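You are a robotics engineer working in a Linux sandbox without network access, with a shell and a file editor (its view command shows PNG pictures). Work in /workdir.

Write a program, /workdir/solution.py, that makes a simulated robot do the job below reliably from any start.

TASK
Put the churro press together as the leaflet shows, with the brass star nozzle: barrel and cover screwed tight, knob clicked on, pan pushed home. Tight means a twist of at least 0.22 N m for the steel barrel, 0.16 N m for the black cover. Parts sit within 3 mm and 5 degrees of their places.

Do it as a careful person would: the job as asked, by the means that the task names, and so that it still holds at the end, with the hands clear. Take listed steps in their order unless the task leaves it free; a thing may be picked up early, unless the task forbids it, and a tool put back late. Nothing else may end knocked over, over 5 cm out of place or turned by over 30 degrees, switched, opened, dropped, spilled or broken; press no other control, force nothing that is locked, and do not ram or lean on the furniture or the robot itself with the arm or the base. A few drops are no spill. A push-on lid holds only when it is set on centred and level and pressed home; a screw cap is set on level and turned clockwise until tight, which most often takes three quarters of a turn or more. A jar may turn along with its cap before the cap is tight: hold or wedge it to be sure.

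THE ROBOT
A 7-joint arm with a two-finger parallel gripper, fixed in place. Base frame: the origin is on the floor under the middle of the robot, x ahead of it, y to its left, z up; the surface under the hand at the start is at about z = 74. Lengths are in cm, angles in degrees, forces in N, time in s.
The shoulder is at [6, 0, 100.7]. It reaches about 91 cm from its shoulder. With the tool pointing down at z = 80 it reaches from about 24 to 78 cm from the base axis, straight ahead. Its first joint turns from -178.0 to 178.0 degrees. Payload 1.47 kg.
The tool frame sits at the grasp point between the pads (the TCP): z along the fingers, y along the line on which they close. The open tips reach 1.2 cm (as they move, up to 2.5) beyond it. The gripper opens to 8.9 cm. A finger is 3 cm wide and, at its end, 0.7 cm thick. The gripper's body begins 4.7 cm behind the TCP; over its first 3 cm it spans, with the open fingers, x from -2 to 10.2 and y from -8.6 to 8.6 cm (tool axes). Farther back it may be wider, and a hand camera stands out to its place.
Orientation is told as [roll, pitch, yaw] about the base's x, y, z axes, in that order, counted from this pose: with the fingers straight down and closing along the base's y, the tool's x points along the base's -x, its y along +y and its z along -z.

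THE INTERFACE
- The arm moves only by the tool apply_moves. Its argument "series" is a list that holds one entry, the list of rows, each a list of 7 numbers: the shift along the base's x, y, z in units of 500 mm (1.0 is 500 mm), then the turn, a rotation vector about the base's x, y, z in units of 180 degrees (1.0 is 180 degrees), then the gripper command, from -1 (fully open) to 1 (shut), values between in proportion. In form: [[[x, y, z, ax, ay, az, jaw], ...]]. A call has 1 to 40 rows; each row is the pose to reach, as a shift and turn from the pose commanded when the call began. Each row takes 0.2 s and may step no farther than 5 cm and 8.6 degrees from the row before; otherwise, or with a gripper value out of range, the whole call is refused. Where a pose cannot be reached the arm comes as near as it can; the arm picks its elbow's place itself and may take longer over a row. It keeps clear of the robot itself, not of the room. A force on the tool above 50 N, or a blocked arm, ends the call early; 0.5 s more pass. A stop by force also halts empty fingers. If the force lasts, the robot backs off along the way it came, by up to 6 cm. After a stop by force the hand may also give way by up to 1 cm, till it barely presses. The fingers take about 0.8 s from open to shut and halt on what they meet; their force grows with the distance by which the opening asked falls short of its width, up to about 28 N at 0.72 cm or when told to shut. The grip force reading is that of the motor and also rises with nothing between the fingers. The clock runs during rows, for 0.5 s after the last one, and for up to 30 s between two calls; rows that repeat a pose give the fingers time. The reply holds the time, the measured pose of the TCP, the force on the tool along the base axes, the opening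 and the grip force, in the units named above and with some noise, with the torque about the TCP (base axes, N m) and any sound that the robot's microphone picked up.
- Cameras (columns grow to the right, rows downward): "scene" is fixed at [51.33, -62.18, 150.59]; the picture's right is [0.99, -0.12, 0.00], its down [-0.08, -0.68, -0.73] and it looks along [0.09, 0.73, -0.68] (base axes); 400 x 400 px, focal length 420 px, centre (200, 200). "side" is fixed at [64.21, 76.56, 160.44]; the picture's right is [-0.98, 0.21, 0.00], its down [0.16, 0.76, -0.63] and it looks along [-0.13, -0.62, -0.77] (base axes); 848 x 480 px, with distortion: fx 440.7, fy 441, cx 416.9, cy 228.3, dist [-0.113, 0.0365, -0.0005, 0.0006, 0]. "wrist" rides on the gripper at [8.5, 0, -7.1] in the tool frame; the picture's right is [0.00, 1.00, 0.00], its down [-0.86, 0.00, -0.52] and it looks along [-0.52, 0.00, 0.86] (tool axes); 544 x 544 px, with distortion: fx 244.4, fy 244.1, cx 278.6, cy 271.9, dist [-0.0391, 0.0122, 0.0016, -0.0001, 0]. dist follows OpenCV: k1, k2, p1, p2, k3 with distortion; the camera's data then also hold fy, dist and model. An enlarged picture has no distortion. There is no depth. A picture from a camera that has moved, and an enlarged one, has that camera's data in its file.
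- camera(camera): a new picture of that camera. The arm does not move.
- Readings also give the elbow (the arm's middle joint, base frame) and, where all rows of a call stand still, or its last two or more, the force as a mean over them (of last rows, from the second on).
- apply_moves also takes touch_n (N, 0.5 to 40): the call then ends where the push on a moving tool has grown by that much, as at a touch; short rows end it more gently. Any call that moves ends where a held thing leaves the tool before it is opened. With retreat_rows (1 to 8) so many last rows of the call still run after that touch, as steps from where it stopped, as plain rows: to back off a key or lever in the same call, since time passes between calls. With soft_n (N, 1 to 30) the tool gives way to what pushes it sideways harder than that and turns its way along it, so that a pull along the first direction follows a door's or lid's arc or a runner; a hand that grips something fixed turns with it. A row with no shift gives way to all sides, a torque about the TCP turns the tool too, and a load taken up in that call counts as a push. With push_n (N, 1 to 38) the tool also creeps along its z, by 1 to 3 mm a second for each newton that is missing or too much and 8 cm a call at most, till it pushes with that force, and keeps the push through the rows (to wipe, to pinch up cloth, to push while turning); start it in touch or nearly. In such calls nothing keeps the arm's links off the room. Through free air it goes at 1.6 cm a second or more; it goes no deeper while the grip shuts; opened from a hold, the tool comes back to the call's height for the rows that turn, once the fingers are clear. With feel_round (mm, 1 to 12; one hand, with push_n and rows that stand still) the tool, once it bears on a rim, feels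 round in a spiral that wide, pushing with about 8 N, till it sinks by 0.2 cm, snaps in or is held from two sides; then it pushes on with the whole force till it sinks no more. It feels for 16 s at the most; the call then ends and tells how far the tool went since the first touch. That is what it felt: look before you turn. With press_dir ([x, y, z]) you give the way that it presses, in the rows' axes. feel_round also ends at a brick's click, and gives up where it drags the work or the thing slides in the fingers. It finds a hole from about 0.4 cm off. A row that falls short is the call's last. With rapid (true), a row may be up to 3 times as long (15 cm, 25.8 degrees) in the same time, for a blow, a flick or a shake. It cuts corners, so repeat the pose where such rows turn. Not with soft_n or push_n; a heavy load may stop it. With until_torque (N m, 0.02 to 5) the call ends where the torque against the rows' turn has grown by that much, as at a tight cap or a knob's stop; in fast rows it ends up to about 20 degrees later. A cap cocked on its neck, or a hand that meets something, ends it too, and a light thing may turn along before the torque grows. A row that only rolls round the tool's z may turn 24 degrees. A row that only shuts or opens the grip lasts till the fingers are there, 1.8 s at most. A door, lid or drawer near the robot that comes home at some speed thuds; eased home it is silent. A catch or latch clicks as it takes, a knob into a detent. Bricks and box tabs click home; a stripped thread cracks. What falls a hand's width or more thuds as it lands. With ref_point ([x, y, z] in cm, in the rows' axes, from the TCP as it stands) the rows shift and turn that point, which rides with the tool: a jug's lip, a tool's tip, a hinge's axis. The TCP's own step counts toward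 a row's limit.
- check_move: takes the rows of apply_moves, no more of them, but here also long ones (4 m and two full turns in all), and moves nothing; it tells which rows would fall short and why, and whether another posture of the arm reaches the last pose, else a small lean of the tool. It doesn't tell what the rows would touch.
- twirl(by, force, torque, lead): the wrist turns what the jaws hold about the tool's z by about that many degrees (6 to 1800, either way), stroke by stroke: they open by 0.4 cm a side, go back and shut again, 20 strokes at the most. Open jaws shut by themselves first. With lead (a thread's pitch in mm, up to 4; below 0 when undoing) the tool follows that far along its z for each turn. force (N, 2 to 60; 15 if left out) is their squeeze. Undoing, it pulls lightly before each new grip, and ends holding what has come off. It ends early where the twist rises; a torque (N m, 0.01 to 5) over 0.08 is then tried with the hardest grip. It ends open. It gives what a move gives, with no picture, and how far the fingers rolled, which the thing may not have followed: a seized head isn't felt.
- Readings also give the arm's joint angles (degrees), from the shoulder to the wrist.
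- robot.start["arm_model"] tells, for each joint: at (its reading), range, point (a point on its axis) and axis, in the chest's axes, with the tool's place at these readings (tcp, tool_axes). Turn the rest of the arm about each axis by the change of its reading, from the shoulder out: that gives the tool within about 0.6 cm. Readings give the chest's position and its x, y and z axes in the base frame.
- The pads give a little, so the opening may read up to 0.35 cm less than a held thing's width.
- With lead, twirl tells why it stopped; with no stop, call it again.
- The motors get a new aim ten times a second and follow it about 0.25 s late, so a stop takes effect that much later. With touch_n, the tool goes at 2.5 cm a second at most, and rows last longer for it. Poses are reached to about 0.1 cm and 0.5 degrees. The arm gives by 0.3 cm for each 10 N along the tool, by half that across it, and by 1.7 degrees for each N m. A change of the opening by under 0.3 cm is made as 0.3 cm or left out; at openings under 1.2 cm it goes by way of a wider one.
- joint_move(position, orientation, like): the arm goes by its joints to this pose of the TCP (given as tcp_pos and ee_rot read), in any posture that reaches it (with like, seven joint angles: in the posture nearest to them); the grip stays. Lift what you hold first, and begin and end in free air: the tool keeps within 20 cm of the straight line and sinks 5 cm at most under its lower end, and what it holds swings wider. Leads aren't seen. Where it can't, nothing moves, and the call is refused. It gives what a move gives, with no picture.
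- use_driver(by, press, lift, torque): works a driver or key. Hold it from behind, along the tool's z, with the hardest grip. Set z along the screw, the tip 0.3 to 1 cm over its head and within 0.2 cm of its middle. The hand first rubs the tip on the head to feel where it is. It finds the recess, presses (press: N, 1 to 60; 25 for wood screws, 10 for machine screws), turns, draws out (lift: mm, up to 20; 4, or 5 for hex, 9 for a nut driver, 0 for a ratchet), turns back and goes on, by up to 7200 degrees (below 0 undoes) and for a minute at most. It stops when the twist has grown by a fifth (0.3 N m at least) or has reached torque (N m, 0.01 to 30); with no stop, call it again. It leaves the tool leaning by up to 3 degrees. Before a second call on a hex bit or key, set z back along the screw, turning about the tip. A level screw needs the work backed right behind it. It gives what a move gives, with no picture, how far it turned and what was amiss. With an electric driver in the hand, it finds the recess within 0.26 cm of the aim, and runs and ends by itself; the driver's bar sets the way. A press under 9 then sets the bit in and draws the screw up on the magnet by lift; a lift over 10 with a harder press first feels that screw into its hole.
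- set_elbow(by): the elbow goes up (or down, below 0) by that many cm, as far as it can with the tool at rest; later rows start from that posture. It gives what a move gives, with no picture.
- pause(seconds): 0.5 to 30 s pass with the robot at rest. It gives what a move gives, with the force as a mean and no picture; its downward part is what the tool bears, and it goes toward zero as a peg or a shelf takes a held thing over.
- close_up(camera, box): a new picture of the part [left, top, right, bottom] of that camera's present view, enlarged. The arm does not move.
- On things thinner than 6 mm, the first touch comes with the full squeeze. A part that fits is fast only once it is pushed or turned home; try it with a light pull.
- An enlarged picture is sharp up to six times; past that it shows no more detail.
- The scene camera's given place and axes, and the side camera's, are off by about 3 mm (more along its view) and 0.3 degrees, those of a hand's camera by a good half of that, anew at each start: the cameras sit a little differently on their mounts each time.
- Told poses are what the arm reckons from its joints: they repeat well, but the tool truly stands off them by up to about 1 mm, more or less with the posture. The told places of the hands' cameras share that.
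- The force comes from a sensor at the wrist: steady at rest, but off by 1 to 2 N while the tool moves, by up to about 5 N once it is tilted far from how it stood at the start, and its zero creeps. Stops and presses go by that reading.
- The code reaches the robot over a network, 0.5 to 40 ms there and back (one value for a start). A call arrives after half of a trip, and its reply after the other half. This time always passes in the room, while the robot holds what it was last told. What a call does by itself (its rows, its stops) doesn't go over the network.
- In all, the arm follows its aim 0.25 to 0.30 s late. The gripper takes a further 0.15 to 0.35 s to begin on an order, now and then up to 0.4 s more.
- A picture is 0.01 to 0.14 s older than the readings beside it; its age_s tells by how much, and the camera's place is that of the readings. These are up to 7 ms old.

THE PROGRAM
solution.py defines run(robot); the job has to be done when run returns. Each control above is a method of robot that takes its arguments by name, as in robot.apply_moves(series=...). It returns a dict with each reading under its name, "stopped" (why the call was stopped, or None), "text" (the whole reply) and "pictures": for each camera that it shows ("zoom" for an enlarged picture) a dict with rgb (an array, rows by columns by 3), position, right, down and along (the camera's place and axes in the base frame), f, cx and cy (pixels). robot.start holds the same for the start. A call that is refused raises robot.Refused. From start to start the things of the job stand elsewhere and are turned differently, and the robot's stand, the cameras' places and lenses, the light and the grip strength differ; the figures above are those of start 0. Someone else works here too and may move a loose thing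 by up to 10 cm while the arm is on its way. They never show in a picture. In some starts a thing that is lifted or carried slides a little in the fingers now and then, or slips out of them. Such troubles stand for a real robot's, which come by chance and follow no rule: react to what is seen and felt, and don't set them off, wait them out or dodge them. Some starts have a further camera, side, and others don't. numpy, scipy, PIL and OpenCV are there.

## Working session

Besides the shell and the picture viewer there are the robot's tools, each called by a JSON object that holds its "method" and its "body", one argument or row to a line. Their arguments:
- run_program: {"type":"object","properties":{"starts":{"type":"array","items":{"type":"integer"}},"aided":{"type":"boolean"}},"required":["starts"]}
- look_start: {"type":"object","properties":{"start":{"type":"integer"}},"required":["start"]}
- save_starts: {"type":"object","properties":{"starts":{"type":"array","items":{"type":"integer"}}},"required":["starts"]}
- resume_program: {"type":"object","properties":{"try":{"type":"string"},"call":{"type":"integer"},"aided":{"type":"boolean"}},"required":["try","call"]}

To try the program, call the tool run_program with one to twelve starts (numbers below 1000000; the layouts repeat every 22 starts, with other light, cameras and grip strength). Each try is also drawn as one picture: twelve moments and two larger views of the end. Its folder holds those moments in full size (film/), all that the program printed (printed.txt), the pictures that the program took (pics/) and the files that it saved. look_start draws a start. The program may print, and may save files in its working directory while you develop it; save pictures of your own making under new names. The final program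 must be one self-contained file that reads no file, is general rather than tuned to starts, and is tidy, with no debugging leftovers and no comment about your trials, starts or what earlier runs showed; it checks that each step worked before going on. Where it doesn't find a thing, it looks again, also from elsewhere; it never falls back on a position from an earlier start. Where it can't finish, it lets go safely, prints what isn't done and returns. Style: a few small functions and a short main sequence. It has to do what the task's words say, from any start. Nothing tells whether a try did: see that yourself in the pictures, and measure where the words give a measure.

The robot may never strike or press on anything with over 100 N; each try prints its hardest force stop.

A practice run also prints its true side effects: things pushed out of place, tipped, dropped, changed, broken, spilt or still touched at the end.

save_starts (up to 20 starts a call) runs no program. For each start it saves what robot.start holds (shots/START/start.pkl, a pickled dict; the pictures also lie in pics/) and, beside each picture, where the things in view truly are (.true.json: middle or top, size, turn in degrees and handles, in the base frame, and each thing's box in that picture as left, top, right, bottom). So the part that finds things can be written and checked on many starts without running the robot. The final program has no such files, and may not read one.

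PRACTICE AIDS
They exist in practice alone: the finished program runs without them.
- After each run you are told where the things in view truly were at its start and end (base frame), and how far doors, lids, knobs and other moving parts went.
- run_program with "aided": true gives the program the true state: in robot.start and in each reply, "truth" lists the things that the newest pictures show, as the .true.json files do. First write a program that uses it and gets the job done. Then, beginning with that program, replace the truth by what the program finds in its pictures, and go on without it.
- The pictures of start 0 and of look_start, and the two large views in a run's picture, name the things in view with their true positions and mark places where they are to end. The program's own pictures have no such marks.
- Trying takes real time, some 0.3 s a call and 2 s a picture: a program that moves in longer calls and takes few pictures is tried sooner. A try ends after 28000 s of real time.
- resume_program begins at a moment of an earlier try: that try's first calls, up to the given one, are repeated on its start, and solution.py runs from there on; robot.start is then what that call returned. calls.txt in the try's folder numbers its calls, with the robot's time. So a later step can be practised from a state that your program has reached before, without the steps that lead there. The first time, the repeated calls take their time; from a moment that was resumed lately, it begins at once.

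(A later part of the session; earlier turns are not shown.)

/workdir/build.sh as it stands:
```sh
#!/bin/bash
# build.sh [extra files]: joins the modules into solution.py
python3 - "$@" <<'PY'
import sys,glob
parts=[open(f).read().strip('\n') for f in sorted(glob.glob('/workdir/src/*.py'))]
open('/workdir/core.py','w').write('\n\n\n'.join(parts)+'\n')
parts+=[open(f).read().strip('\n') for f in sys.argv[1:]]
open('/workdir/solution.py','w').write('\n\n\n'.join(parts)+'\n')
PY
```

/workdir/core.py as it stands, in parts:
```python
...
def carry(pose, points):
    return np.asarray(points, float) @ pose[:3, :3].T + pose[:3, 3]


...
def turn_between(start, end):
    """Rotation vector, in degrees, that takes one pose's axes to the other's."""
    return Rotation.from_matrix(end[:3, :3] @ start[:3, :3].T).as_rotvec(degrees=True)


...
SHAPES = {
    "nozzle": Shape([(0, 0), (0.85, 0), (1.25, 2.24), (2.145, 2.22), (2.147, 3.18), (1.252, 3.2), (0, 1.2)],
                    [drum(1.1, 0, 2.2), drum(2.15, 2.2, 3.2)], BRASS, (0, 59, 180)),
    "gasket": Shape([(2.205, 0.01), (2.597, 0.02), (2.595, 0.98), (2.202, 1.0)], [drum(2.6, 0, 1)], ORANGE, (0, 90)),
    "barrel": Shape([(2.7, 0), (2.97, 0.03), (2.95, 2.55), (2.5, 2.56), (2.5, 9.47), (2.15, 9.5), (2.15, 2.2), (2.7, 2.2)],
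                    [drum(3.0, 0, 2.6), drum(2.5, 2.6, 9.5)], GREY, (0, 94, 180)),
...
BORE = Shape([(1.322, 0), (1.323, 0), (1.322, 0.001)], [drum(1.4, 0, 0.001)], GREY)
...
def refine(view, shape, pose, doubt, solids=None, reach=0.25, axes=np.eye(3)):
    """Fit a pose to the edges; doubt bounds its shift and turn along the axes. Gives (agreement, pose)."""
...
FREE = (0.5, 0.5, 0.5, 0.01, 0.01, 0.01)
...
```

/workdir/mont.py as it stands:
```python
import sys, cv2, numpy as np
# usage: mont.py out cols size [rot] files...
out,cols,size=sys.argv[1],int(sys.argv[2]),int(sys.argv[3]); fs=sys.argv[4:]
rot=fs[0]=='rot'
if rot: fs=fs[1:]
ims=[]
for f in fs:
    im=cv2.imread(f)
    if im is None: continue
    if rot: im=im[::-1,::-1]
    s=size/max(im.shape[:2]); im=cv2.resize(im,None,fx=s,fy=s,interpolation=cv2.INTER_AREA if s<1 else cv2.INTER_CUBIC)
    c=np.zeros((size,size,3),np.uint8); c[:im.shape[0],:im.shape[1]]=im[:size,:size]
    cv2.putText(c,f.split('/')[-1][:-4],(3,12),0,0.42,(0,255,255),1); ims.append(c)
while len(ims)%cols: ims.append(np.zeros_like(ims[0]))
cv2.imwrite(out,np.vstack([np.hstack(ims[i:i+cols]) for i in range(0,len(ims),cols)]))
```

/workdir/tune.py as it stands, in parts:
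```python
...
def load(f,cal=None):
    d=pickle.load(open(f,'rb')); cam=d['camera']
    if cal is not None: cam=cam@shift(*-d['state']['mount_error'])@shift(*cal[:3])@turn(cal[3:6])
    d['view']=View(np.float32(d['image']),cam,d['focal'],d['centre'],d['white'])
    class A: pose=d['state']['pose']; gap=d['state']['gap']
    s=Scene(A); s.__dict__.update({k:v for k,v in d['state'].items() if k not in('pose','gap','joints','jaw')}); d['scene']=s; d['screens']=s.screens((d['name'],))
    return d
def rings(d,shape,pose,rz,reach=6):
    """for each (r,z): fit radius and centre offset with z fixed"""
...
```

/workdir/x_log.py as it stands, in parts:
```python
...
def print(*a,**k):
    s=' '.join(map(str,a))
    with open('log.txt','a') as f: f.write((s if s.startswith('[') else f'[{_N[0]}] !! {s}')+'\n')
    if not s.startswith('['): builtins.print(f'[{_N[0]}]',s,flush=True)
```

{"method": "run_program", "body": {
  "starts": [0,1]
}}

```text
start 0: the program ran to its end; ended at 321 s after 430 calls; force stops 0; side effects: none; picture: runs/029_start0/film.png
truly, at the start (base frame, cm): brass star nozzle middle [55.3, 50.2, 75.6], turned 137.0 degrees; orange gasket middle [76.7, 12.5, 74.5], turned 154.0 degrees; white plunger middle [59.1, -27.2, 80.5], turned -50.0 degrees; wooden palm disc middle [55.0, 19.8, 74.7], turned 4.0 degrees; steel drip pan middle [55.4, -7.2, 74.9], turned -111.0 degrees; steel barrel middle [70.1, 24.2, 76.8], turned -139.0 degrees; black cover middle [68.2, -5.4, 74.8], turned -55.0 degrees; red knob middle [48.1, 19.0, 75.1], turned -101.0 degrees; plain steel nozzle middle [58.0, 28.2, 76.0], turned -90.0 degrees; nozzle block middle [58.0, 32.0, 75.3], turned -90.0 degrees
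truly, at the end (base frame, cm): brass star nozzle middle [55.3, 50.2, 75.6], turned 137.0 degrees; orange gasket middle [76.7, 12.5, 74.5], turned 154.0 degrees; white plunger middle [59.1, -27.2, 80.5], turned -50.0 degrees; wooden palm disc middle [55.0, 19.8, 74.7], turned 4.0 degrees; steel drip pan middle [55.4, -7.2, 74.9], turned -111.0 degrees; steel barrel middle [70.1, 24.2, 76.8], turned -139.0 degrees; black cover middle [68.2, -5.4, 74.8], turned -55.0 degrees; red knob middle [48.1, 19.0, 75.1], turned -101.0 degrees; plain steel nozzle middle [58.0, 28.2, 76.0], turned -90.0 degrees; nozzle block middle [58.0, 32.0, 75.3], turned -90.0 degrees
or the arm.
[317] One view is left out: no clear way for the arm.
[317] One view is left out: no clear way for the arm.
[317] One view is left out: no clear way for the arm.
[323] One view is left out: no clear way for the arm.
[323] One view is left out: no clear way for the arm.
[323] One view is left out: no clear way for the arm.
[334] Setback: the nozzle is nowhere to be seen.
[350] One view is left out: no clear way for the arm.
[350] One view is left out: no clear way for the arm.
[350] One view is left out: no clear way for the arm.
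[355] One view is left out: no clear way for the arm.
[355] One view is left out: no clear way for the arm.
[355] One view is left out: no clear way for the arm.
[362] One view is left out: no clear way for the arm.
[362] One view is left out: no clear way for the arm.
[362] One view is left out: no clear way for the arm.
[369] One view is left out: no clear way for the arm.
[369] One view is left out: no clear way for the arm.
[369] One view is left out: no clear way for the arm.
[375] One view is left out: no clear way for the arm.
[375] One view is left out: no clear way for the arm.
[375] One view is left out: no clear way for the arm.
[380] One view is left out: no clear way for the arm.
[380] One view is left out: no clear way for the arm.
[380] One view is left out: no clear way for the arm.
[380] Setback: the nozzle is nowhere to be seen.
[385] One view is left out: no clear way for the arm.
[385] One view is left out: no clear way for the arm.
[385] One view is left out: no clear way for the arm.
[390] One view is left out: no clear way for the arm.
[390] One view is left out: no clear way for the arm.
[390] One view is left out: no clear way for the arm.
[395] One view is left out: no clear way for the arm.
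[395] One view is left out: no clear way for the arm.
[395] One view is left out: no clear way for the arm.
[402] One view is left out: no clear way for the arm.
[402] One view is left out: no clear way for the arm.
[402] One view is left out: no clear way for the arm.
[409] One view is left out: no clear way for the arm.
[409] One view is left out: no clear way for the arm.
[409] One view is left out: no clear way for the arm.
[416] One view is left out: no clear way for the arm.
[416] One view is left out: no clear way for the arm.
[416] One view is left out: no clear way for the arm.
[427] Setback: the nozzle is nowhere to be seen.
[430] Not done: nozzle, gasket, barrel, plunger, cover, disc, knob, pan.

start 1: the program ran to its end; ended at 804 s after 840 calls; force stops 0; side effects: none; picture: runs/029_start1/film.png
truly, at the start (base frame, cm): brass star nozzle middle [47.3, 22.4, 75.6], turned -85.0 degrees; orange gasket middle [81.3, 12.5, 74.5], turned 65.0 degrees; white plunger middle [53.8, 6.1, 80.5], turned 155.0 degrees; wooden palm disc middle [82.0, 21.2, 74.7], turned -84.0 degrees; steel drip pan middle [68.6, -1.8, 74.9], turned 93.0 degrees; steel barrel middle [74.4, 37.8, 76.8], turned 72.0 degrees; black cover middle [45.1, -6.0, 74.8], turned -82.0 degrees; red knob middle [65.6, -25.8, 75.1], turned 30.0 degrees; plain steel nozzle middle [63.0, 33.2, 76.0], turned -90.0 degrees
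truly, at the end (base frame, cm): brass star nozzle middle [71.1, 15.0, 80.8], turned 139.0 degrees; orange gasket middle [71.1, 15.0, 81.9], turned 107.0 degrees; white plunger middle [53.8, 6.1, 80.5], turned 155.0 degrees; wooden palm disc middle [82.0, 21.2, 74.7], turned -84.0 degrees; steel drip pan middle [68.6, -1.8, 74.9], turned 93.0 degrees; steel barrel middle [74.4, 37.8, 76.8], turned 72.0 degrees; black cover middle [45.1, -6.0, 74.8], turned -82.0 degrees; red knob middle [65.6, -25.8, 75.1], turned 30.0 degrees; plain steel nozzle middle [63.0, 33.2, 76.0], turned -90.0 degrees; nozzle block middle [63.0, 37.0, 75.3], turned -90.0 degrees
ut: no clear way for the arm.
[680] One view is left out: no clear way for the arm.
[680] One view is left out: no clear way for the arm.
[680] One view is left out: no clear way for the arm.
[694] One view is left out: no clear way for the arm.
[694] One view is left out: no clear way for the arm.
[694] One view is left out: no clear way for the arm.
[694] Setback: the barrel is nowhere to be seen.
[701] One view is left out: no clear way for the arm.
[701] One view is left out: no clear way for the arm.
[701] One view is left out: no clear way for the arm.
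[707] One view is left out: no clear way for the arm.
[707] One view is left out: no clear way for the arm.
[707] One view is left out: no clear way for the arm.
[714] One view is left out: no clear way for the arm.
[714] One view is left out: no clear way for the arm.
[714] One view is left out: no clear way for the arm.
[721] One view is left out: no clear way for the arm.
[721] One view is left out: no clear way for the arm.
[721] One view is left out: no clear way for the arm.
[728] One view is left out: no clear way for the arm.
[728] One view is left out: no clear way for the arm.
[728] One view is left out: no clear way for the arm.
[736] One view is left out: no clear way for the arm.
[736] One view is left out: no clear way for the arm.
[736] One view is left out: no clear way for the arm.
[767] Setback: the barrel is not where it was.
[783] One view is left out: no clear way for the arm.
[783] One view is left out: no clear way for the arm.
[783] One view is left out: no clear way for the arm.
[789] One view is left out: no clear way for the arm.
[789] One view is left out: no clear way for the arm.
[789] One view is left out: no clear way for the arm.
[808] One view is left out: no clear way for the arm.
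[808] One view is left out: no clear way for the arm.
[808] One view is left out: no clear way for the arm.
[816] One view is left out: no clear way for the arm.
[816] One view is left out: no clear way for the arm.
[816] One view is left out: no clear way for the arm.
[823] One view is left out: no clear way for the arm.
[823] One view is left out: no clear way for the arm.
[823] One view is left out: no clear way for the arm.
[837] One view is left out: no clear way for the arm.
[837] One view is left out: no clear way for the arm.
[837] One view is left out: no clear way for the arm.
[837] Setback: the barrel is nowhere to be seen.
[840] Not done: barrel, plunger, cover, disc, knob, pan.
```

```bash
cd /workdir; grep -v "One view" runs/029_start1/log.txt | cut -c1-250 | head -75; grep -v "One view" runs/029_start0/log.txt | cut -c1-330 | head -8
```

```text
[8] STOCK {'nozzle': (47.7, 22.2, 0, 0.69), 'gasket': (81.5, 12.3, 0, 0.81), 'barrel': (74.6, 37.6, 94, 0.54), 'plunger': (53.8, 5.8, 0, 0.64), 'cover': (45.2, -6.2, 0, 0.74), 'disc': (82.2, 21.0, 0, 0.74), 'knob': (65.9, -26.0, 0, 0.76), 'pan': (68.
[13]   measure stand  1.00 at [70.89 14.83 81.47] d [-0.43  0.09  0.08] turn [-0. -0. -0.]
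[15]   measure stand  1.00 at [71.14 14.76 81.42] d [-0.18  0.02  0.03] turn [ 0. -0. -0.]
[17]   measure stand  1.00 at [71.32 14.97 81.46] d [0.   0.23 0.07] turn [ 0. -0. -0.]
[17] CAL [-0.22 -0.01  0.06] [71.09 14.95 74.  ] 0.28 leaflet [91.51 16.57]
[17] == move disc cpu 15 t 34.4
[22]   inspect disc 0.78 mid [82.2  21.26 74.7 ] tilt 0 moved [ 0.03  0.03 -0.  ] was 0
[23]   inspect disc 0.79 mid [82.2  21.27 74.7 ] tilt 0 moved [ 0.03  0.03 -0.  ] was 0
[24]   inspect disc 0.78 mid [82.22 21.22 74.7 ] tilt 0 moved [ 0.05 -0.02 -0.  ] was 0
[25]   inspect disc 0.04 mid [71.74 14.12 93.6 ] tilt 0 moved [ 0.65 -0.83  0.  ] was 0
[28]   inspect disc 0.78 mid [82.2  21.26 74.7 ] tilt 0 moved [ 0.09 -0.08 -0.  ] was 0
[29]   inspect disc 0.76 mid [82.2  21.27 74.7 ] tilt 0 moved [ 0.09 -0.07 -0.  ] was 0
[30]   inspect disc 0.78 mid [82.2  21.26 74.7 ] tilt 0 moved [ 0.09 -0.08 -0.  ] was 0
[31]   inspect disc 0.06 mid [69.79 15.27 93.6 ] tilt 0 moved [-1.3   0.33  0.  ] was 0
[35]   inspect disc 0.81 mid [82.25 21.26 74.7 ] tilt 0 moved [0.05 0.03 0.  ] was 0
[36]   inspect disc 0.82 mid [82.26 21.26 74.7 ] tilt 0 moved [0.05 0.03 0.  ] was 0
[37]   inspect disc 0.80 mid [82.23 21.25 74.7 ] tilt 0 moved [0.02 0.01 0.  ] was 0
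[38]   inspect disc 0.09 mid [71.94 15.29 93.6 ] tilt 0 moved [0.85 0.34 0.  ] was 0
[41]   inspect disc 0.80 mid [82.22 21.26 74.7 ] tilt 0 moved [-0.01  0.    0.  ] was 0
[42]   inspect disc 0.80 mid [82.22 21.27 74.7 ] tilt 0 moved [-0.01  0.01  0.  ] was 0
[43]   inspect disc 0.82 mid [82.22 21.27 74.7 ] tilt 0 moved [-0.01  0.01  0.  ] was 0
[44]   inspect disc 0.00 mid [71.8  14.83 93.6 ] tilt 0 moved [ 0.7  -0.12  0.  ] was 0
[48]   inspect disc 0.74 mid [82.41 21.31 74.7 ] tilt 0 moved [0.   0.04 0.  ] was 0
[49]   inspect disc 0.76 mid [82.41 21.32 74.7 ] tilt 0 moved [0.01 0.05 0.  ] was 0
[50]   inspect disc 0.76 mid [82.41 21.32 74.7 ] tilt 0 moved [0.01 0.05 0.  ] was 0
[51]   inspect disc 0.00 mid [71.09 14.95 93.6 ] tilt 0 moved [0. 0. 0.] was 0
[55]   inspect disc 0.60 mid [82.19 21.26 74.7 ] tilt 0 moved [ 0.   -0.03 -0.  ] was 0
[56]   inspect disc 0.00 mid [71.09 14.95 93.6 ] tilt 0 moved [0. 0. 0.] was 0
[57] POSTURE [ 13.98  -0.43   0.7  114.81   0.29  34.47  -0.23] [ 29.6  -0.4 -14.8 114.7   0.4  34.7  -0.4]
[60]   inspect disc 0.74 mid [82.18 21.24 74.7 ] tilt 0 moved [-0.02  0.03 -0.  ] was 0
[61]   inspect disc 0.71 mid [82.19 21.25 74.7 ] tilt 0 moved [-0.01  0.04 -0.  ] was 0
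[62]   inspect disc 0.00 mid [71.09 14.95 93.6 ] tilt 0 moved [0. 0. 0.] was 0
[66]   inspect disc 0.69 mid [82.19 21.34 74.7 ] tilt 0 moved [-0.04  0.1  -0.  ] was 0
[67]   inspect disc 0.00 mid [71.09 14.95 93.6 ] tilt 0 moved [0. 0. 0.] was 0
[70]   inspect disc 0.00 mid [71.09 14.95 93.6 ] tilt 0 moved [0. 0. 0.] was 0
[70] !! Setback: the disc is nowhere to be seen.
[71] pause {'seconds': 2} [ 39.29 -27.7  105.5 ] F [0.  0.3 0.4] T [ 0.    0.03 -0.01] gap 8.88 0.3 
[71] == move nozzle cpu 24 t 73.3
[74] STOCK {'disc': None}
[75]   inspect nozzle 0.71 mid [47.53 22.39 75.6 ] tilt 0 moved [-0.13  0.2  -0.  ] was 0
[75] PLAN nozzle cost 1.8 final True from [47.53 22.39 74.  ] tilt 0 pick[lean 0 cam 30] put[lean 0 cam 15] goal [71.09 14.95 79.19] tcp [ 0.   -0.    4.74] open 5.9
[76] apply {} [52.32 24.36 97.85] F [0.1 0.2 0.3] T [-0.01  0.01  0.01] gap 5.88 0.1 
[79]   measure nozzle  0.78 at [47.46 22.36 74.  ] d [-0.07 -0.03 -0.  ] turn [-0.    0.    0.07]
[80] apply {'touch_n': 5} [47.42 22.41 80.3 ] F [0.3 0.2 0.1] T [-0.02  0.05  0.01] gap 5.88 0.0 
[81] apply {'touch_n': 5} [47.57 22.39 79.25] F [0.2 0.  0.3] T [0.01 0.03 0.  ] gap 5.88 0.1 
[82] apply {'touch_n': 5} [47.41 22.32 78.75] F [0.1 0.1 0. ] T [0.   0.02 0.01] gap 5.88 0.0 
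[83] apply {} [47.41 22.32 78.76] F [0.2 0.1 0.1] T [-0.01  0.03  0.01] gap 4.24 27.7 
[84] == fit nozzle cpu 24 t 91.3
[85] joint {} [47.92 22.47 91.88] F [ 0.4 -0.3  2.1] T [0.08 0.06 0.02] gap 0.2 2.6 stopped: the held thing left the tool; the commanded pose is now the measured one
[85] !! Setback: the arm was stopped on its way: the held thing left the tool; the commanded pose is now the measured one.
[86] pause {'seconds': 2} [47.77 22.45 91.58] F [0.1 0.2 0.2] T [-0.02  0.01  0.02] gap 0.0 22.1 
[86] == move nozzle cpu 24 t 95.2
[89]   inspect nozzle 0.39 mid [47.1  24.98 75.55] tilt 59 moved [ 0.47 -1.54 -0.05] was 0
[90]   inspect nozzle 0.13 mid [80.58 22.21 75.6 ] tilt 0 moved [ 0.34  0.28 -0.  ] was 0
[91]   inspect nozzle 0.13 mid [80.55 22.23 75.6 ] tilt 0 moved [0.3  0.31 0.  ] was 0
[92]   inspect nozzle 0.10 mid [70.15 15.41 80.79] tilt 0 moved [-0.95  0.46  0.  ] was 0
[94] STOCK {'disc': None}
[95]   inspect nozzle 0.58 mid [47.14 24.99 75.55] tilt 59 moved [ 0.04  0.01 -0.  ] was 59
[95] PLAN nozzle cost 5.8 final True from [47.82 23.8  74.73] tilt 59 pick[lean 39 cam 120] put[lean 20 cam -15] goal [71.09 14.95 79.19] tcp [-1.2   0.    4.64] open 5.9
[96] apply {} [51.61 27.36 97.77] F [0.  0.3 0.1] T [-0.03  0.   -0.01] gap 5.96 0.2 
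[99]   measure nozzle  0.74 at [47.46 23.65 74.73] d [-0.25 -0.09 -0.  ] turn [-0.   -0.   -5.55]
[100] apply {'touch_n': 5} [45.56 27.84 79.76] F [0.2 0.4 0.5] T [ 0.02  0.06 -0.02] gap 5.96 0.0 
[101] apply {'touch_n': 5} [45.94 26.94 78.56] F [0.1 0.3 0.6] T [ 0.03  0.05 -0.02] gap 5.96 0.0 
[102] apply {'touch_n': 5} [46.04 26.77 78.15] F [0.2 0.5 0.4] T [-0.02  0.04 -0.03] gap 5.96 0.0 
[103] apply {} [46.04 26.77 78.15] F [0.1 0.6 0.6] T [-0.02  0.03 -0.03] gap 4.24 28.2 
[104] == fit nozzle cpu 26 t 112.5
[108]   measure nozzle held 0.86 at [67.46 15.71 83.32] d [0.14 0.09 0.12] turn [-1.86  3.95 -0.17]
[109]   measure stand  1.00 at [71.11 14.95 81.39] d [ 0.02 -0.    0.  ] turn [ 0. -0. -0.]
[110] apply {'touch_n': 6} [70.   15.27 87.26] F [ 0.   0.1 -1.2] T [-0.01  0.01  0.  ] gap 4.24 27.3 
[111] apply {'touch_n': 6} [70.07 15.2  86.57] F [ 0.1  0.2 -0.9] T [-0.03  0.04  0.  ] gap 4.24 27.1 
[112] apply {'touch_n': 6} [70.02 15.21 86.6 ] F [ 0.1  0.2 -1. ] T [-0.01  0.03  0.01] gap 4.24 27.3 
[113] apply {'touch_n': 4} [70.04 15.23 84.08] F [-0.4  0.4  0.6] T [-0.04 -0.02 -0.02] gap 4.24 27.3 stopped in row 16: TOUCH
[113]   set_on foot [0.06 0.04 5.24]
[114] apply {} [70.05 15.22 84.08] F [0.  0.6 0.1] T [-0.08  0.   -0.01] gap 5.88 0.1 
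[116]   measure nozzle  0.94 at [71.19 14.96 79.19] d [ 0.09  0.01 -0.  ] turn [ 0.   -0.    0.12]
[8] STOCK {'nozzle': (55.3, 49.9, 0, 0.68), 'gasket': (76.9, 12.2, 0, 0.79), 'barrel': (69.9, 23.9, 94, 0.33), 'plunger': (59.1, -27.5, 0, 0.65), 'cover': (68.0, -5.6, 0, 0.67), 'disc': (55.0, 19.5, 0, 0.59), 'knob': (47.9, 18.6, 0, 0.68), 'pan': (55.3, -7.4, 0, 0.75), 'nozzle block': (57.8, 31.7, 0, 0.45)}
[12]   measure stand  1.00 at [65.98 10.03 81.46] d [-0.13  0.34  0.07] turn [ 0.  0. -0.]
[14]   measure stand  1.00 at [65.96  9.89 81.44] d [-0.15  0.2   0.05] turn [-0. -0. -0.]
[16]   measure stand  1.00 at [66.08  9.87 81.47] d [-0.03  0.18  0.08] turn [-0. -0. -0.]
[16] CAL [-0.04 -0.11  0.01] [66.05  9.95 74.  ] 0.09 leaflet [84.94  0.5 ]
[16] == move nozzle cpu 17 t 33.1
[21]   inspect nozzle 0.67 mid [55.44 50.15 75.6 ] tilt 0 moved [-0.05  0.   -0.  ] was 0
[22]   inspect nozzle 0.00 mid [66.05  9.95 80.79] tilt 0 moved [0. 0. 0.] was 0
```

```bash
cd /workdir && grep -v "One view\|inspect disc" runs/029_start1/log.txt | cut -c1-220 | sed -n '38,75p'; grep  "measure barrel\|PLAN barrel" runs/029_start1/log.txt | cut -c1-200; grep "inspect barrel" runs/029_start1/log.txt | head -20
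```

```text
[104] == fit nozzle cpu 26 t 112.5
[108]   measure nozzle held 0.86 at [67.46 15.71 83.32] d [0.14 0.09 0.12] turn [-1.86  3.95 -0.17]
[109]   measure stand  1.00 at [71.11 14.95 81.39] d [ 0.02 -0.    0.  ] turn [ 0. -0. -0.]
[110] apply {'touch_n': 6} [70.   15.27 87.26] F [ 0.   0.1 -1.2] T [-0.01  0.01  0.  ] gap 4.24 27.3 
[111] apply {'touch_n': 6} [70.07 15.2  86.57] F [ 0.1  0.2 -0.9] T [-0.03  0.04  0.  ] gap 4.24 27.1 
[112] apply {'touch_n': 6} [70.02 15.21 86.6 ] F [ 0.1  0.2 -1. ] T [-0.01  0.03  0.01] gap 4.24 27.3 
[113] apply {'touch_n': 4} [70.04 15.23 84.08] F [-0.4  0.4  0.6] T [-0.04 -0.02 -0.02] gap 4.24 27.3 stopped in row 16: TOUCH
[113]   set_on foot [0.06 0.04 5.24]
[114] apply {} [70.05 15.22 84.08] F [0.  0.6 0.1] T [-0.08  0.   -0.01] gap 5.88 0.1 
[116]   measure nozzle  0.94 at [71.19 14.96 79.19] d [ 0.09  0.01 -0.  ] turn [ 0.   -0.    0.12]
[116] == move gasket cpu 27 t 129.0
[120]   inspect gasket 0.44 mid [75.04 14.75 77.2 ] tilt 90 moved [-0.05  2.    0.  ] was 90
[121]   inspect gasket 0.44 mid [75.06 13.91 77.2 ] tilt 90 moved [-0.02  1.01  0.  ] was 90
[122]   inspect gasket 0.45 mid [75.05 14.39 77.2 ] tilt 90 moved [-0.01  0.29  0.  ] was 90
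[123]   inspect gasket 0.38 mid [71.45 14.66 82.55] tilt 0 moved [ 0.36 -0.29  0.  ] was 0
[126]   inspect gasket 0.38 mid [58.53 15.17 77.2 ] tilt 90 moved [-0.1  0.2  0. ] was 90
[127]   inspect gasket 0.42 mid [58.46 15.14 77.2 ] tilt 90 moved [-0.19  0.59 -0.  ] was 90
[128]   inspect gasket 0.15 mid [72.21  8.74 77.2 ] tilt 90 moved [0.38 0.21 0.  ] was 90
[129]   inspect gasket 0.34 mid [70.78 14.83 82.55] tilt 0 moved [-0.31 -0.11  0.  ] was 0
[132] STOCK {'gasket': (81.5, 12.5, 0, 0.88), 'disc': (82.2, 21.2, 0, 0.76)}
[133]   inspect gasket 0.90 mid [81.49 12.49 74.48] tilt 0 moved [ 0.02  0.01 -0.  ] was 0
[133] PLAN gasket cost 3.8 final True from [81.47 12.48 74.35] tilt 8 pick[lean 8 cam -45] put[lean 0 cam 0] goal [71.09 14.95 82.05] tcp [ 0.   -2.1   3.01] open 2.6
[134] apply {} [63.45 16.38 99.4 ] F [-0.2  0.3 -0.1] T [-0.05 -0.04 -0.01] gap 2.56 0.0 
[138]   measure gasket  0.52 at [81.3  12.34 73.98] d [-0.19 -0.16 -0.  ] turn [0.   0.   0.03]
[139] apply {'touch_n': 5} [79.36 10.41 78.12] F [ 0.   0.1 -0.1] T [ 0.   -0.01  0.  ] gap 2.56 0.0 
[140] apply {'touch_n': 5} [79.4  10.55 77.49] F [-0.1  0.3 -0.2] T [-0.02  0.    0.  ] gap 2.56 0.1 
[141] apply {'touch_n': 5} [79.58 10.55 77.07] F [-0.1  0.1 -0.4] T [ 0.   -0.02  0.01] gap 2.56 0.0 
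[142] apply {} [79.57 10.54 77.07] F [-0.1  0.3 -0.1] T [-0.04 -0.01  0.  ] gap 0.84 27.6 
[143] == fit gasket cpu 30 t 151.9
[147]   measure gasket held 0.93 at [67.19 14.82 84.13] d [0.07 0.07 0.27] turn [-4.03 -2.23 -0.01]
[148]   measure nozzle  0.92 at [71.19 14.97 79.19] d [ 0.1   0.02 -0.  ] turn [0.  0.  0.1]
[149] apply {'touch_n': 6} [71.03 12.74 86.57] F [ 0.2 -0.1 -0.1] T [0.02 0.02 0.  ] gap 0.84 28.1 
[150] apply {'touch_n': 6} [71.03 12.76 85.93] F [-0.1  0.5  0. ] T [-0.05 -0.01 -0.01] gap 0.84 28.1 
[151] apply {'touch_n': 6} [71.13 12.72 85.84] F [0.  0.1 0.1] T [-0.01 -0.01  0.  ] gap 0.84 27.4 
[152] apply {'touch_n': 4} [71.06 12.73 85.26] F [ 0.3 -0.3 -0.3] T [0.04 0.03 0.01] gap 0.84 27.9 stopped in row 7: TOUCH
[152]   set_on foot [0.1  0.01 8.11]
[153] apply {} [71.06 12.72 85.27] F [ 0.2 -0.3 -0.1] T [0.06 0.03 0.01] gap 2.52 0.1 
[156] apply {} [71.09 14.94 87.28] F [0.2 0.  0.2] T [0.   0.03 0.  ] gap 4.04 0.1 
[274] PLAN barrel cost 14.9 final False from [73.85 -0.94 77.15] tilt 94 pick[lean 44 cam 5] put[lean 50 cam 90] goal [44. 18. 74.] tcp [ 2.05 -0.    6.72] open 6.6
[282]   measure barrel  0.37 at [72.85 -1.56 77.15] d [-1.01 -0.51  0.  ] turn [-0.    0.   -1.29]
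[428] PLAN barrel cost 22.5 final False from [73.85 -1.03 77.15] tilt 94 pick[lean 44 cam 4] put[lean 50 cam 60] goal [44. 18. 74.] tcp [ 2.05 -0.    6.72] open 6.6
[436]   measure barrel  0.31 at [72.93 -1.29 77.15] d [-0.91 -0.35  0.  ] turn [-0.    0.    1.02]
[471] PLAN barrel cost 26.2 final False from [73.87 -1.03 77.15] tilt 94 pick[lean 34 cam -176] put[lean 60 cam -60] goal [44. 18. 74.] tcp [-2.1   0.    6.36] open 6.6
[476]   measure barrel  0.34 at [72.45 -2.01 77.15] d [-1.43 -0.8   0.  ] turn [-0.    0.   -2.18]
[615] PLAN barrel cost 33.0 final False from [73.87 -1.03 77.15] tilt 94 pick[lean 44 cam 4] put[lean 50 cam 120] goal [44. 18. 74.] tcp [ 2.05 -0.    6.72] open 6.6
[623]   measure barrel  0.38 at [72.94 -1.51 77.15] d [-0.93 -0.44  0.  ] turn [-0.    0.   -0.43]
[762] PLAN barrel cost 39.6 final False from [73.85 -1.01 77.15] tilt 94 pick[lean 28 cam -177] put[lean 70 cam -60] goal [44. 18. 74.] tcp [-1.56  0.    8.4 ] open 6.6
[767]   measure barrel  0.31 at [72.21 -1.46 77.15] d [-1.65 -0.37  0.  ] turn [-0.  0. -1.]
[220]   inspect barrel 0.47 mid [74.61 37.85 76.82] tilt 94 moved [-0.01  0.05 -0.  ] was 94
[221]   inspect barrel 0.46 mid [74.61 37.85 76.82] tilt 94 moved [-0.02  0.05 -0.  ] was 94
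[222]   inspect barrel 0.48 mid [74.62 37.85 76.82] tilt 94 moved [-4.12  1.11 -0.  ] was 94
[223]   inspect barrel 0.10 mid [71.74 15.71 85.65] tilt 0 moved [0.64 0.76 0.  ] was 0
[227]   inspect barrel 0.51 mid [74.63 37.87 76.82] tilt 94 moved [-0.02  0.05 -0.  ] was 94
[228]   inspect barrel 0.51 mid [74.62 37.86 76.82] tilt 94 moved [-0.02  0.04 -0.  ] was 94
[229]   inspect barrel 0.21 mid [52.16  5.82 78.75] tilt 0 moved [ 0.07 -0.34 -0.  ] was 0
[230]   inspect barrel 0.10 mid [71.02 15.19 85.65] tilt 0 moved [-0.08  0.24  0.  ] was 0
[233]   inspect barrel 0.54 mid [74.56 37.75 76.82] tilt 94 moved [-0.03  0.08  0.  ] was 94
[234]   inspect barrel 0.54 mid [74.55 37.75 76.82] tilt 94 moved [-0.82  0.68 -0.  ] was 94
[235]   inspect barrel 0.56 mid [74.56 37.73 76.82] tilt 94 moved [1.86 2.57 0.  ] was 94
[236]   inspect barrel 0.13 mid [71.36 14.66 85.65] tilt 0 moved [ 0.27 -0.29  0.  ] was 0
[239]   inspect barrel 0.48 mid [74.61 37.8  76.82] tilt 94 moved [0.03 0.02 0.  ] was 94
[240]   inspect barrel 0.46 mid [74.6  37.8  76.82] tilt 94 moved [0.03 0.02 0.  ] was 94
[241]   inspect barrel 0.27 mid [52.84 10.99 76.82] tilt 94 moved [-0.85  4.87 -1.93] was 0
[242]   inspect barrel 0.09 mid [71.23 14.65 85.65] tilt 0 moved [ 0.14 -0.3   0.  ] was 0
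[245]   inspect barrel 0.44 mid [74.65 37.84 76.82] tilt 94 moved [ 0.02  0.11 -0.  ] was 94
[246]   inspect barrel 0.19 mid [56.41  5.6  76.82] tilt 94 moved [-0.11 -0.43 -0.  ] was 94
[247]   inspect barrel 0.46 mid [74.64 37.84 76.82] tilt 94 moved [-2.81  0.72  0.  ] was 94
[248]   inspect barrel 0.00 mid [71.09 14.95 85.65] tilt 0 moved [0. 0. 0.] was 0
```

```bash
cd /workdir && grep -v "One view\|inspect disc" runs/029_start1/log.txt | cut -c1-220 | sed -n '76,90p'; grep -v "One view" runs/029_start1/log.txt | grep -A16 "^\[259\]\|^\[26[0-9]\] STOCK" | head -30 | cut -c1-200; cd runs/029_start1; python3 ../../mont.py ../../v/a.png 3 500 m138_gasket.jpg i120_gasket.jpg i127_gasket.jpg m282_barrel.jpg $(ls i27[0-4]_barrel.jpg | tail -1) i233_barrel.jpg
```

```text
[157] apply {'touch_n': 3} [71.11 14.96 85.58] F [0.  0.2 0.2] T [-0.03  0.   -0.01] gap 4.04 0.1 stopped in row 14: TOUCH
[158] apply {'push_n': 10, 'press_dir': [0, 0, -1]} [71.17 14.97 84.99] F [-2.9 -0.3  7. ] T [-0.06  0.08 -0.01] gap 4.0 0.5 
[159] apply {'push_n': 20, 'press_dir': [0, 0, -1]} [71.21 14.97 84.65] F [-11.2  -2.7  21.5] T [-0.23  0.31  0.03] gap 4.48 5.2 
[160] apply {} [71.11 15.02 86.16] F [-0.1  0.   0.2] T [ 0.01 -0.03  0.  ] gap 4.04 0.2 stopped in row 3: the held thing left the tool; the commanded pose is now the measured one
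[162] apply {} [71.15 14.95 87.62] F [-0.2  0.2  0.1] T [-0.01 -0.03  0.  ] gap 6.04 0.1 
[163]   measure gasket  0.76 at [71.23 14.96 81.39] d [ 0.14  0.01 -0.  ] turn [0.   0.   0.04]
[163] == move disc cpu 33 t 182.1
[203] POSTURE [ 13.63  -0.53   1.   114.91   0.34  34.27  -0.13] [ 28.7  -0.4 -14.4 114.6   0.6  34.6  -0.8]
[215] !! Setback: the disc is nowhere to be seen.
[216] pause {'seconds': 2} [ 39.28 -27.69 105.56] F [0.1 0.7 0.1] T [-0.07  0.03 -0.05] gap 6.04 0.0 
[216] == move barrel cpu 41 t 221.6
[220]   inspect barrel 0.47 mid [74.61 37.85 76.82] tilt 94 moved [-0.01  0.05 -0.  ] was 94
[221]   inspect barrel 0.46 mid [74.61 37.85 76.82] tilt 94 moved [-0.02  0.05 -0.  ] was 94
[222]   inspect barrel 0.48 mid [74.62 37.85 76.82] tilt 94 moved [-4.12  1.11 -0.  ] was 94
[223]   inspect barrel 0.10 mid [71.74 15.71 85.65] tilt 0 moved [0.64 0.76 0.  ] was 0
[259]   inspect barrel 0.14 mid [ 30.88 -34.88  76.82] tilt 94 moved [-0.66 -1.28  0.  ] was 94
[260]   inspect barrel 0.14 mid [60.6   4.18 76.82] tilt 94 moved [-0.07  0.3   0.  ] was 94
[261]   inspect barrel 0.13 mid [70.94 14.58 85.65] tilt 0 moved [-0.15 -0.37  0.  ] was 0
[265]   inspect barrel 0.32 mid [66.1  -3.08 76.82] tilt 94 moved [ 1.88 -5.21  0.  ] was 94
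[266]   inspect barrel 0.10 mid [ 38.28 -26.82  76.82] tilt 94 moved [-1.05  0.22 -0.  ] was 94
[267]   inspect barrel 0.12 mid [ 45.98 -43.35  76.82] tilt 94 moved [-0.31 -0.59  0.  ] was 94
[268]   inspect barrel 0.13 mid [71.35 14.33 85.65] tilt 0 moved [ 0.26 -0.62  0.  ] was 0
[270] STOCK {'barrel': None, 'disc': (82.2, 21.2, 0, 0.73)}
[271]   inspect barrel 0.31 mid [70.17 -1.91 78.75] tilt 0 moved [4.07 1.17 1.93] was 94
[273] STOCK {'barrel': None}
[274]   inspect barrel 0.44 mid [69.13 -1.34 76.82] tilt 94 moved [ 3.03  1.74 -0.  ] was 94
[274] PLAN barrel cost 14.9 final False from [73.85 -0.94 77.15] tilt 94 pick[lean 44 cam 5] put[lean 50 cam 90] goal [44. 18. 74.] tcp [ 2.05 -0.    6.72] open 6.6
[275] apply {} [68.04  1.65 99.06] F [-0.1  0.3  0.1] T [-0.03  0.    0.  ] gap 6.64 0.2 
[282]   measure barrel  0.37 at [72.85 -1.56 77.15] d [-1.01 -0.51  0.  ] turn [-0.    0.   -1.29]
[282] !! Setback: the barrel is not where it was.
[283] pause {'seconds': 2} [62.24 -1.9  83.7 ] F [-0.3  0.4  0.1] T [-0.02  0.   -0.04] gap 6.64 0.1 
[283] == move barrel cpu 69 t 290.1
```

View /workdir/v/a.png

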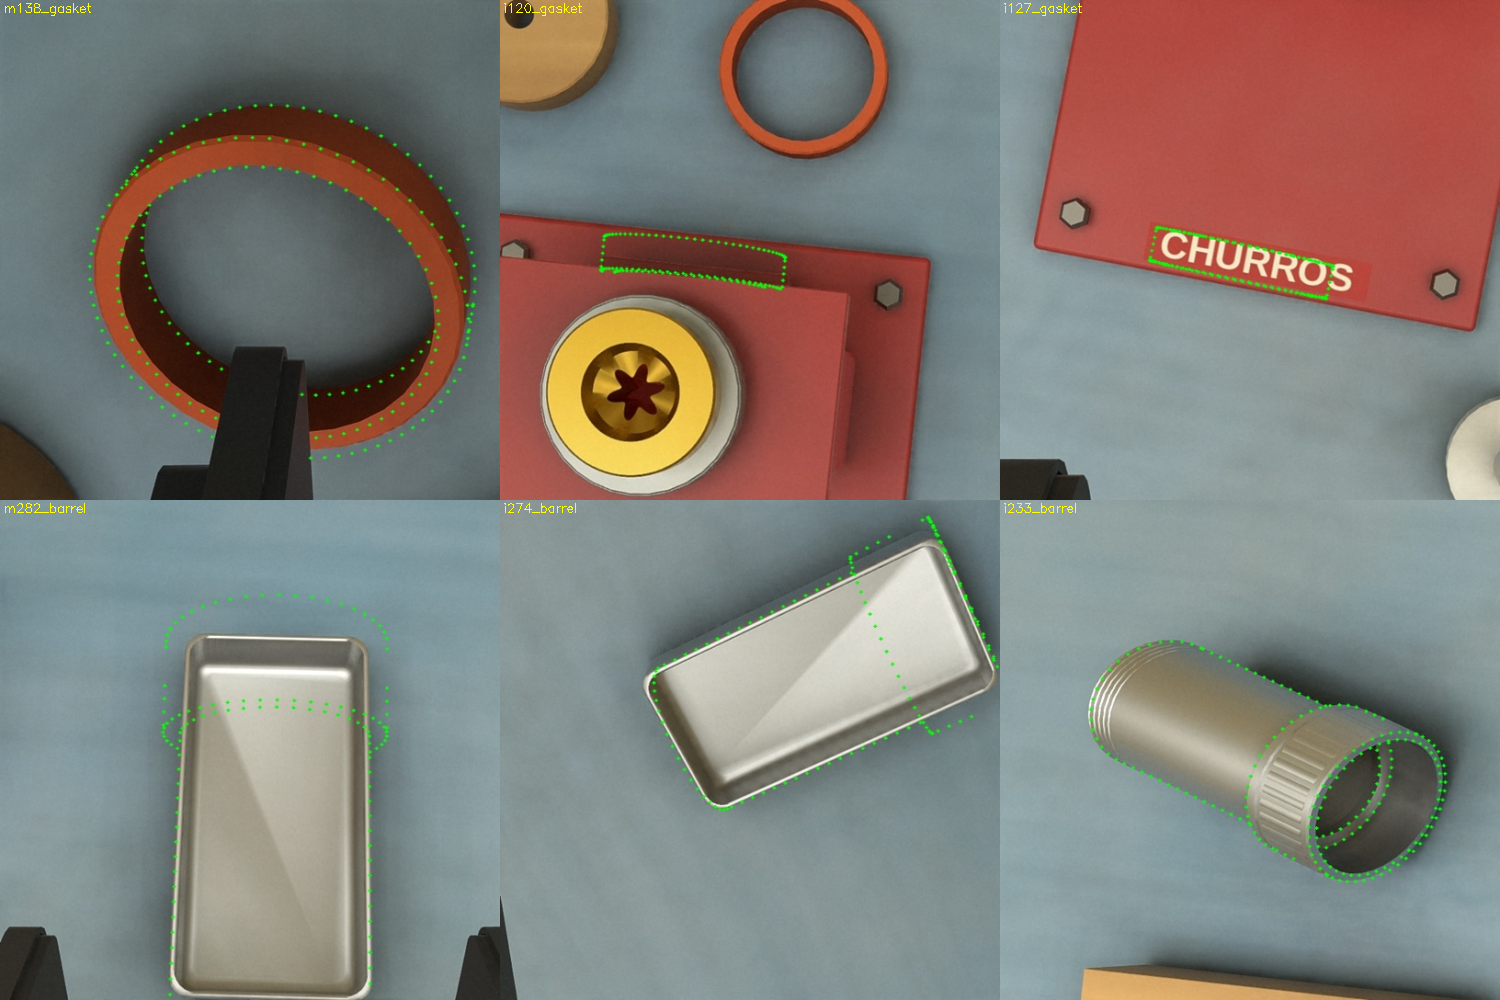

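```bash
cd /workdir && ./build.sh x_log.py && cat > tn6.py <<'E'
from tune import *
import sys
for f in sys.argv[2:]:
    d=load(f'runs/{sys.argv[1]}/{f}.pkl'); sh=BORE if d['name']=='stand' else SHAPES[d['name']]; pose=d['fit']; v=d['view']
    a,p=refine(v,sh,pose,FREE,d['screens'],0.25); a2,p2=refine(v,sh,pose,(.5,.5,.5,5,5,.1),d['screens'],0.25)
    print(f,d['name'],round(a,2),p[:3,3].round(2),(p-pose)[:3,3].round(2),'dist',np.linalg.norm(v.eye-carry(p,sh.middle)).round(1),'|',round(a2,2),p2[:3,3].round(2),turn_between(pose,p2).round(1),'pix',((v.centre-v.size/2)/v.focal).round(2))
    if d['name']=='gasket':
        for l in rings(d,sh,pose,[c for c in sh.outline if c[0]>0],10): print('    ',l)
E
python3 tn6.py 029_start1 m079 m109 m116 m138 i133 m147 m148 m163 i075
```

```text
m079 nozzle 0.94 [47.41 22.34 73.86] [-0.05 -0.02 -0.14] dist 16.0 | 0.89 [47.5  22.39 73.91] [ 1.3 -2.   0. ] pix [ 0.   -0.03]
m109 stand 1.0 [71.11 14.95 81.39] [0. 0. 0.] dist 16.1 | 1.0 [71.11 14.95 81.39] [ 0.2 -0.1 -0. ] pix [0.   0.18]
m116 nozzle 0.99 [71.18 14.96 79.1 ] [-0.01  0.   -0.08] dist 15.7 | 0.99 [71.19 14.96 79.11] [-0.  -0.2 -0. ] pix [-0.   -0.02]
m138 gasket 0.99 [81.27 12.51 73.67] [-0.03  0.17 -0.31] dist 15.8 | 0.96 [81.27 12.49 73.69] [-0.3 -0.1  0. ] pix [ 0.14 -0.01]
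     (2.205,0.01)->r 2.128 off +0.041,-0.001 vis 0.5 clear 1.0
     (2.597,0.02)->r 2.560 off +0.037,-0.000 vis 0.4 clear 1.0
     (2.595,0.98)->r 2.529 off +0.070,-0.078 vis 0.9 clear 1.0
     (2.202,1.00)->r 2.149 off +0.058,-0.048 vis 0.9 clear 1.0
i133 gasket 0.99 [81.54 12.47 73.84] [ 0.05 -0.03 -0.15] dist 35.6 | 0.99 [81.55 12.47 73.82] [ 0.1 -0.2  0. ] pix [-0.3  0.8]
     (2.205,0.01)->r 2.203 off -0.000,+0.000 vis 0.5 clear 1.0
     (2.597,0.02)->r 2.575 off +0.000,+0.000 vis 0.5 clear 1.0
     (2.595,0.98)->r 2.589 off -0.011,+0.007 vis 1.0 clear 1.0
     (2.202,1.00)->r 2.194 off +0.005,-0.002 vis 1.0 clear 1.0
m147 gasket 0.93 [67.19 14.82 84.13] [-0.  0. -0.] dist 13.1 | 0.93 [67.19 14.82 84.13] [-0.  0. -0.] pix [ 0.17 -0.16]
     (2.205,0.01)->r 2.205 off -0.000,-0.000 vis 0.4 clear 1.0
     (2.597,0.02)->r 2.589 off -0.000,+0.000 vis 0.4 clear 1.0
     (2.595,0.98)->r 2.595 off +0.028,-0.010 vis 0.8 clear 1.0
     (2.202,1.00)->r 2.210 off -0.007,-0.003 vis 0.8 clear 1.0
m148 nozzle 0.94 [71.18 14.97 79.14] [-0.01  0.   -0.05] dist 14.5 | 0.89 [71.32 14.91 79.15] [-1.4 -3.2 -0. ] pix [0.17 0.22]
m163 gasket 0.96 [71.2  14.96 81.27] [-0.03 -0.   -0.12] dist 15.4 | 0.98 [71.22 14.96 81.3 ] [ 0.  -0.8 -0. ] pix [-0.   -0.03]Traceback (most recent call last):
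  File "/workdir/tn6.py", line 8, in <module>
    for l in rings(d,sh,pose,[c for c in sh.outline if c[0]>0],10): print('    ',l)
             ~~~~~^^^^^^^^^^^^^^^^^^^^^^^^^^^^^^^^^^^^^^^^^^^^^^^^
  File "/workdir/tune.py", line 27, in rings
    out.append(f"({r:.3f},{z:.2f})->r {q[0]:.3f} off {q[1]:+.3f},{q[2]:+.3f} vis {ok.mean():.1f} clear {c[ok].mean() if ok.any() else 0:.1f}")
                                                                                                        ^
UnboundLocalError: cannot access local variable 'c' where it is not associated with a value
```

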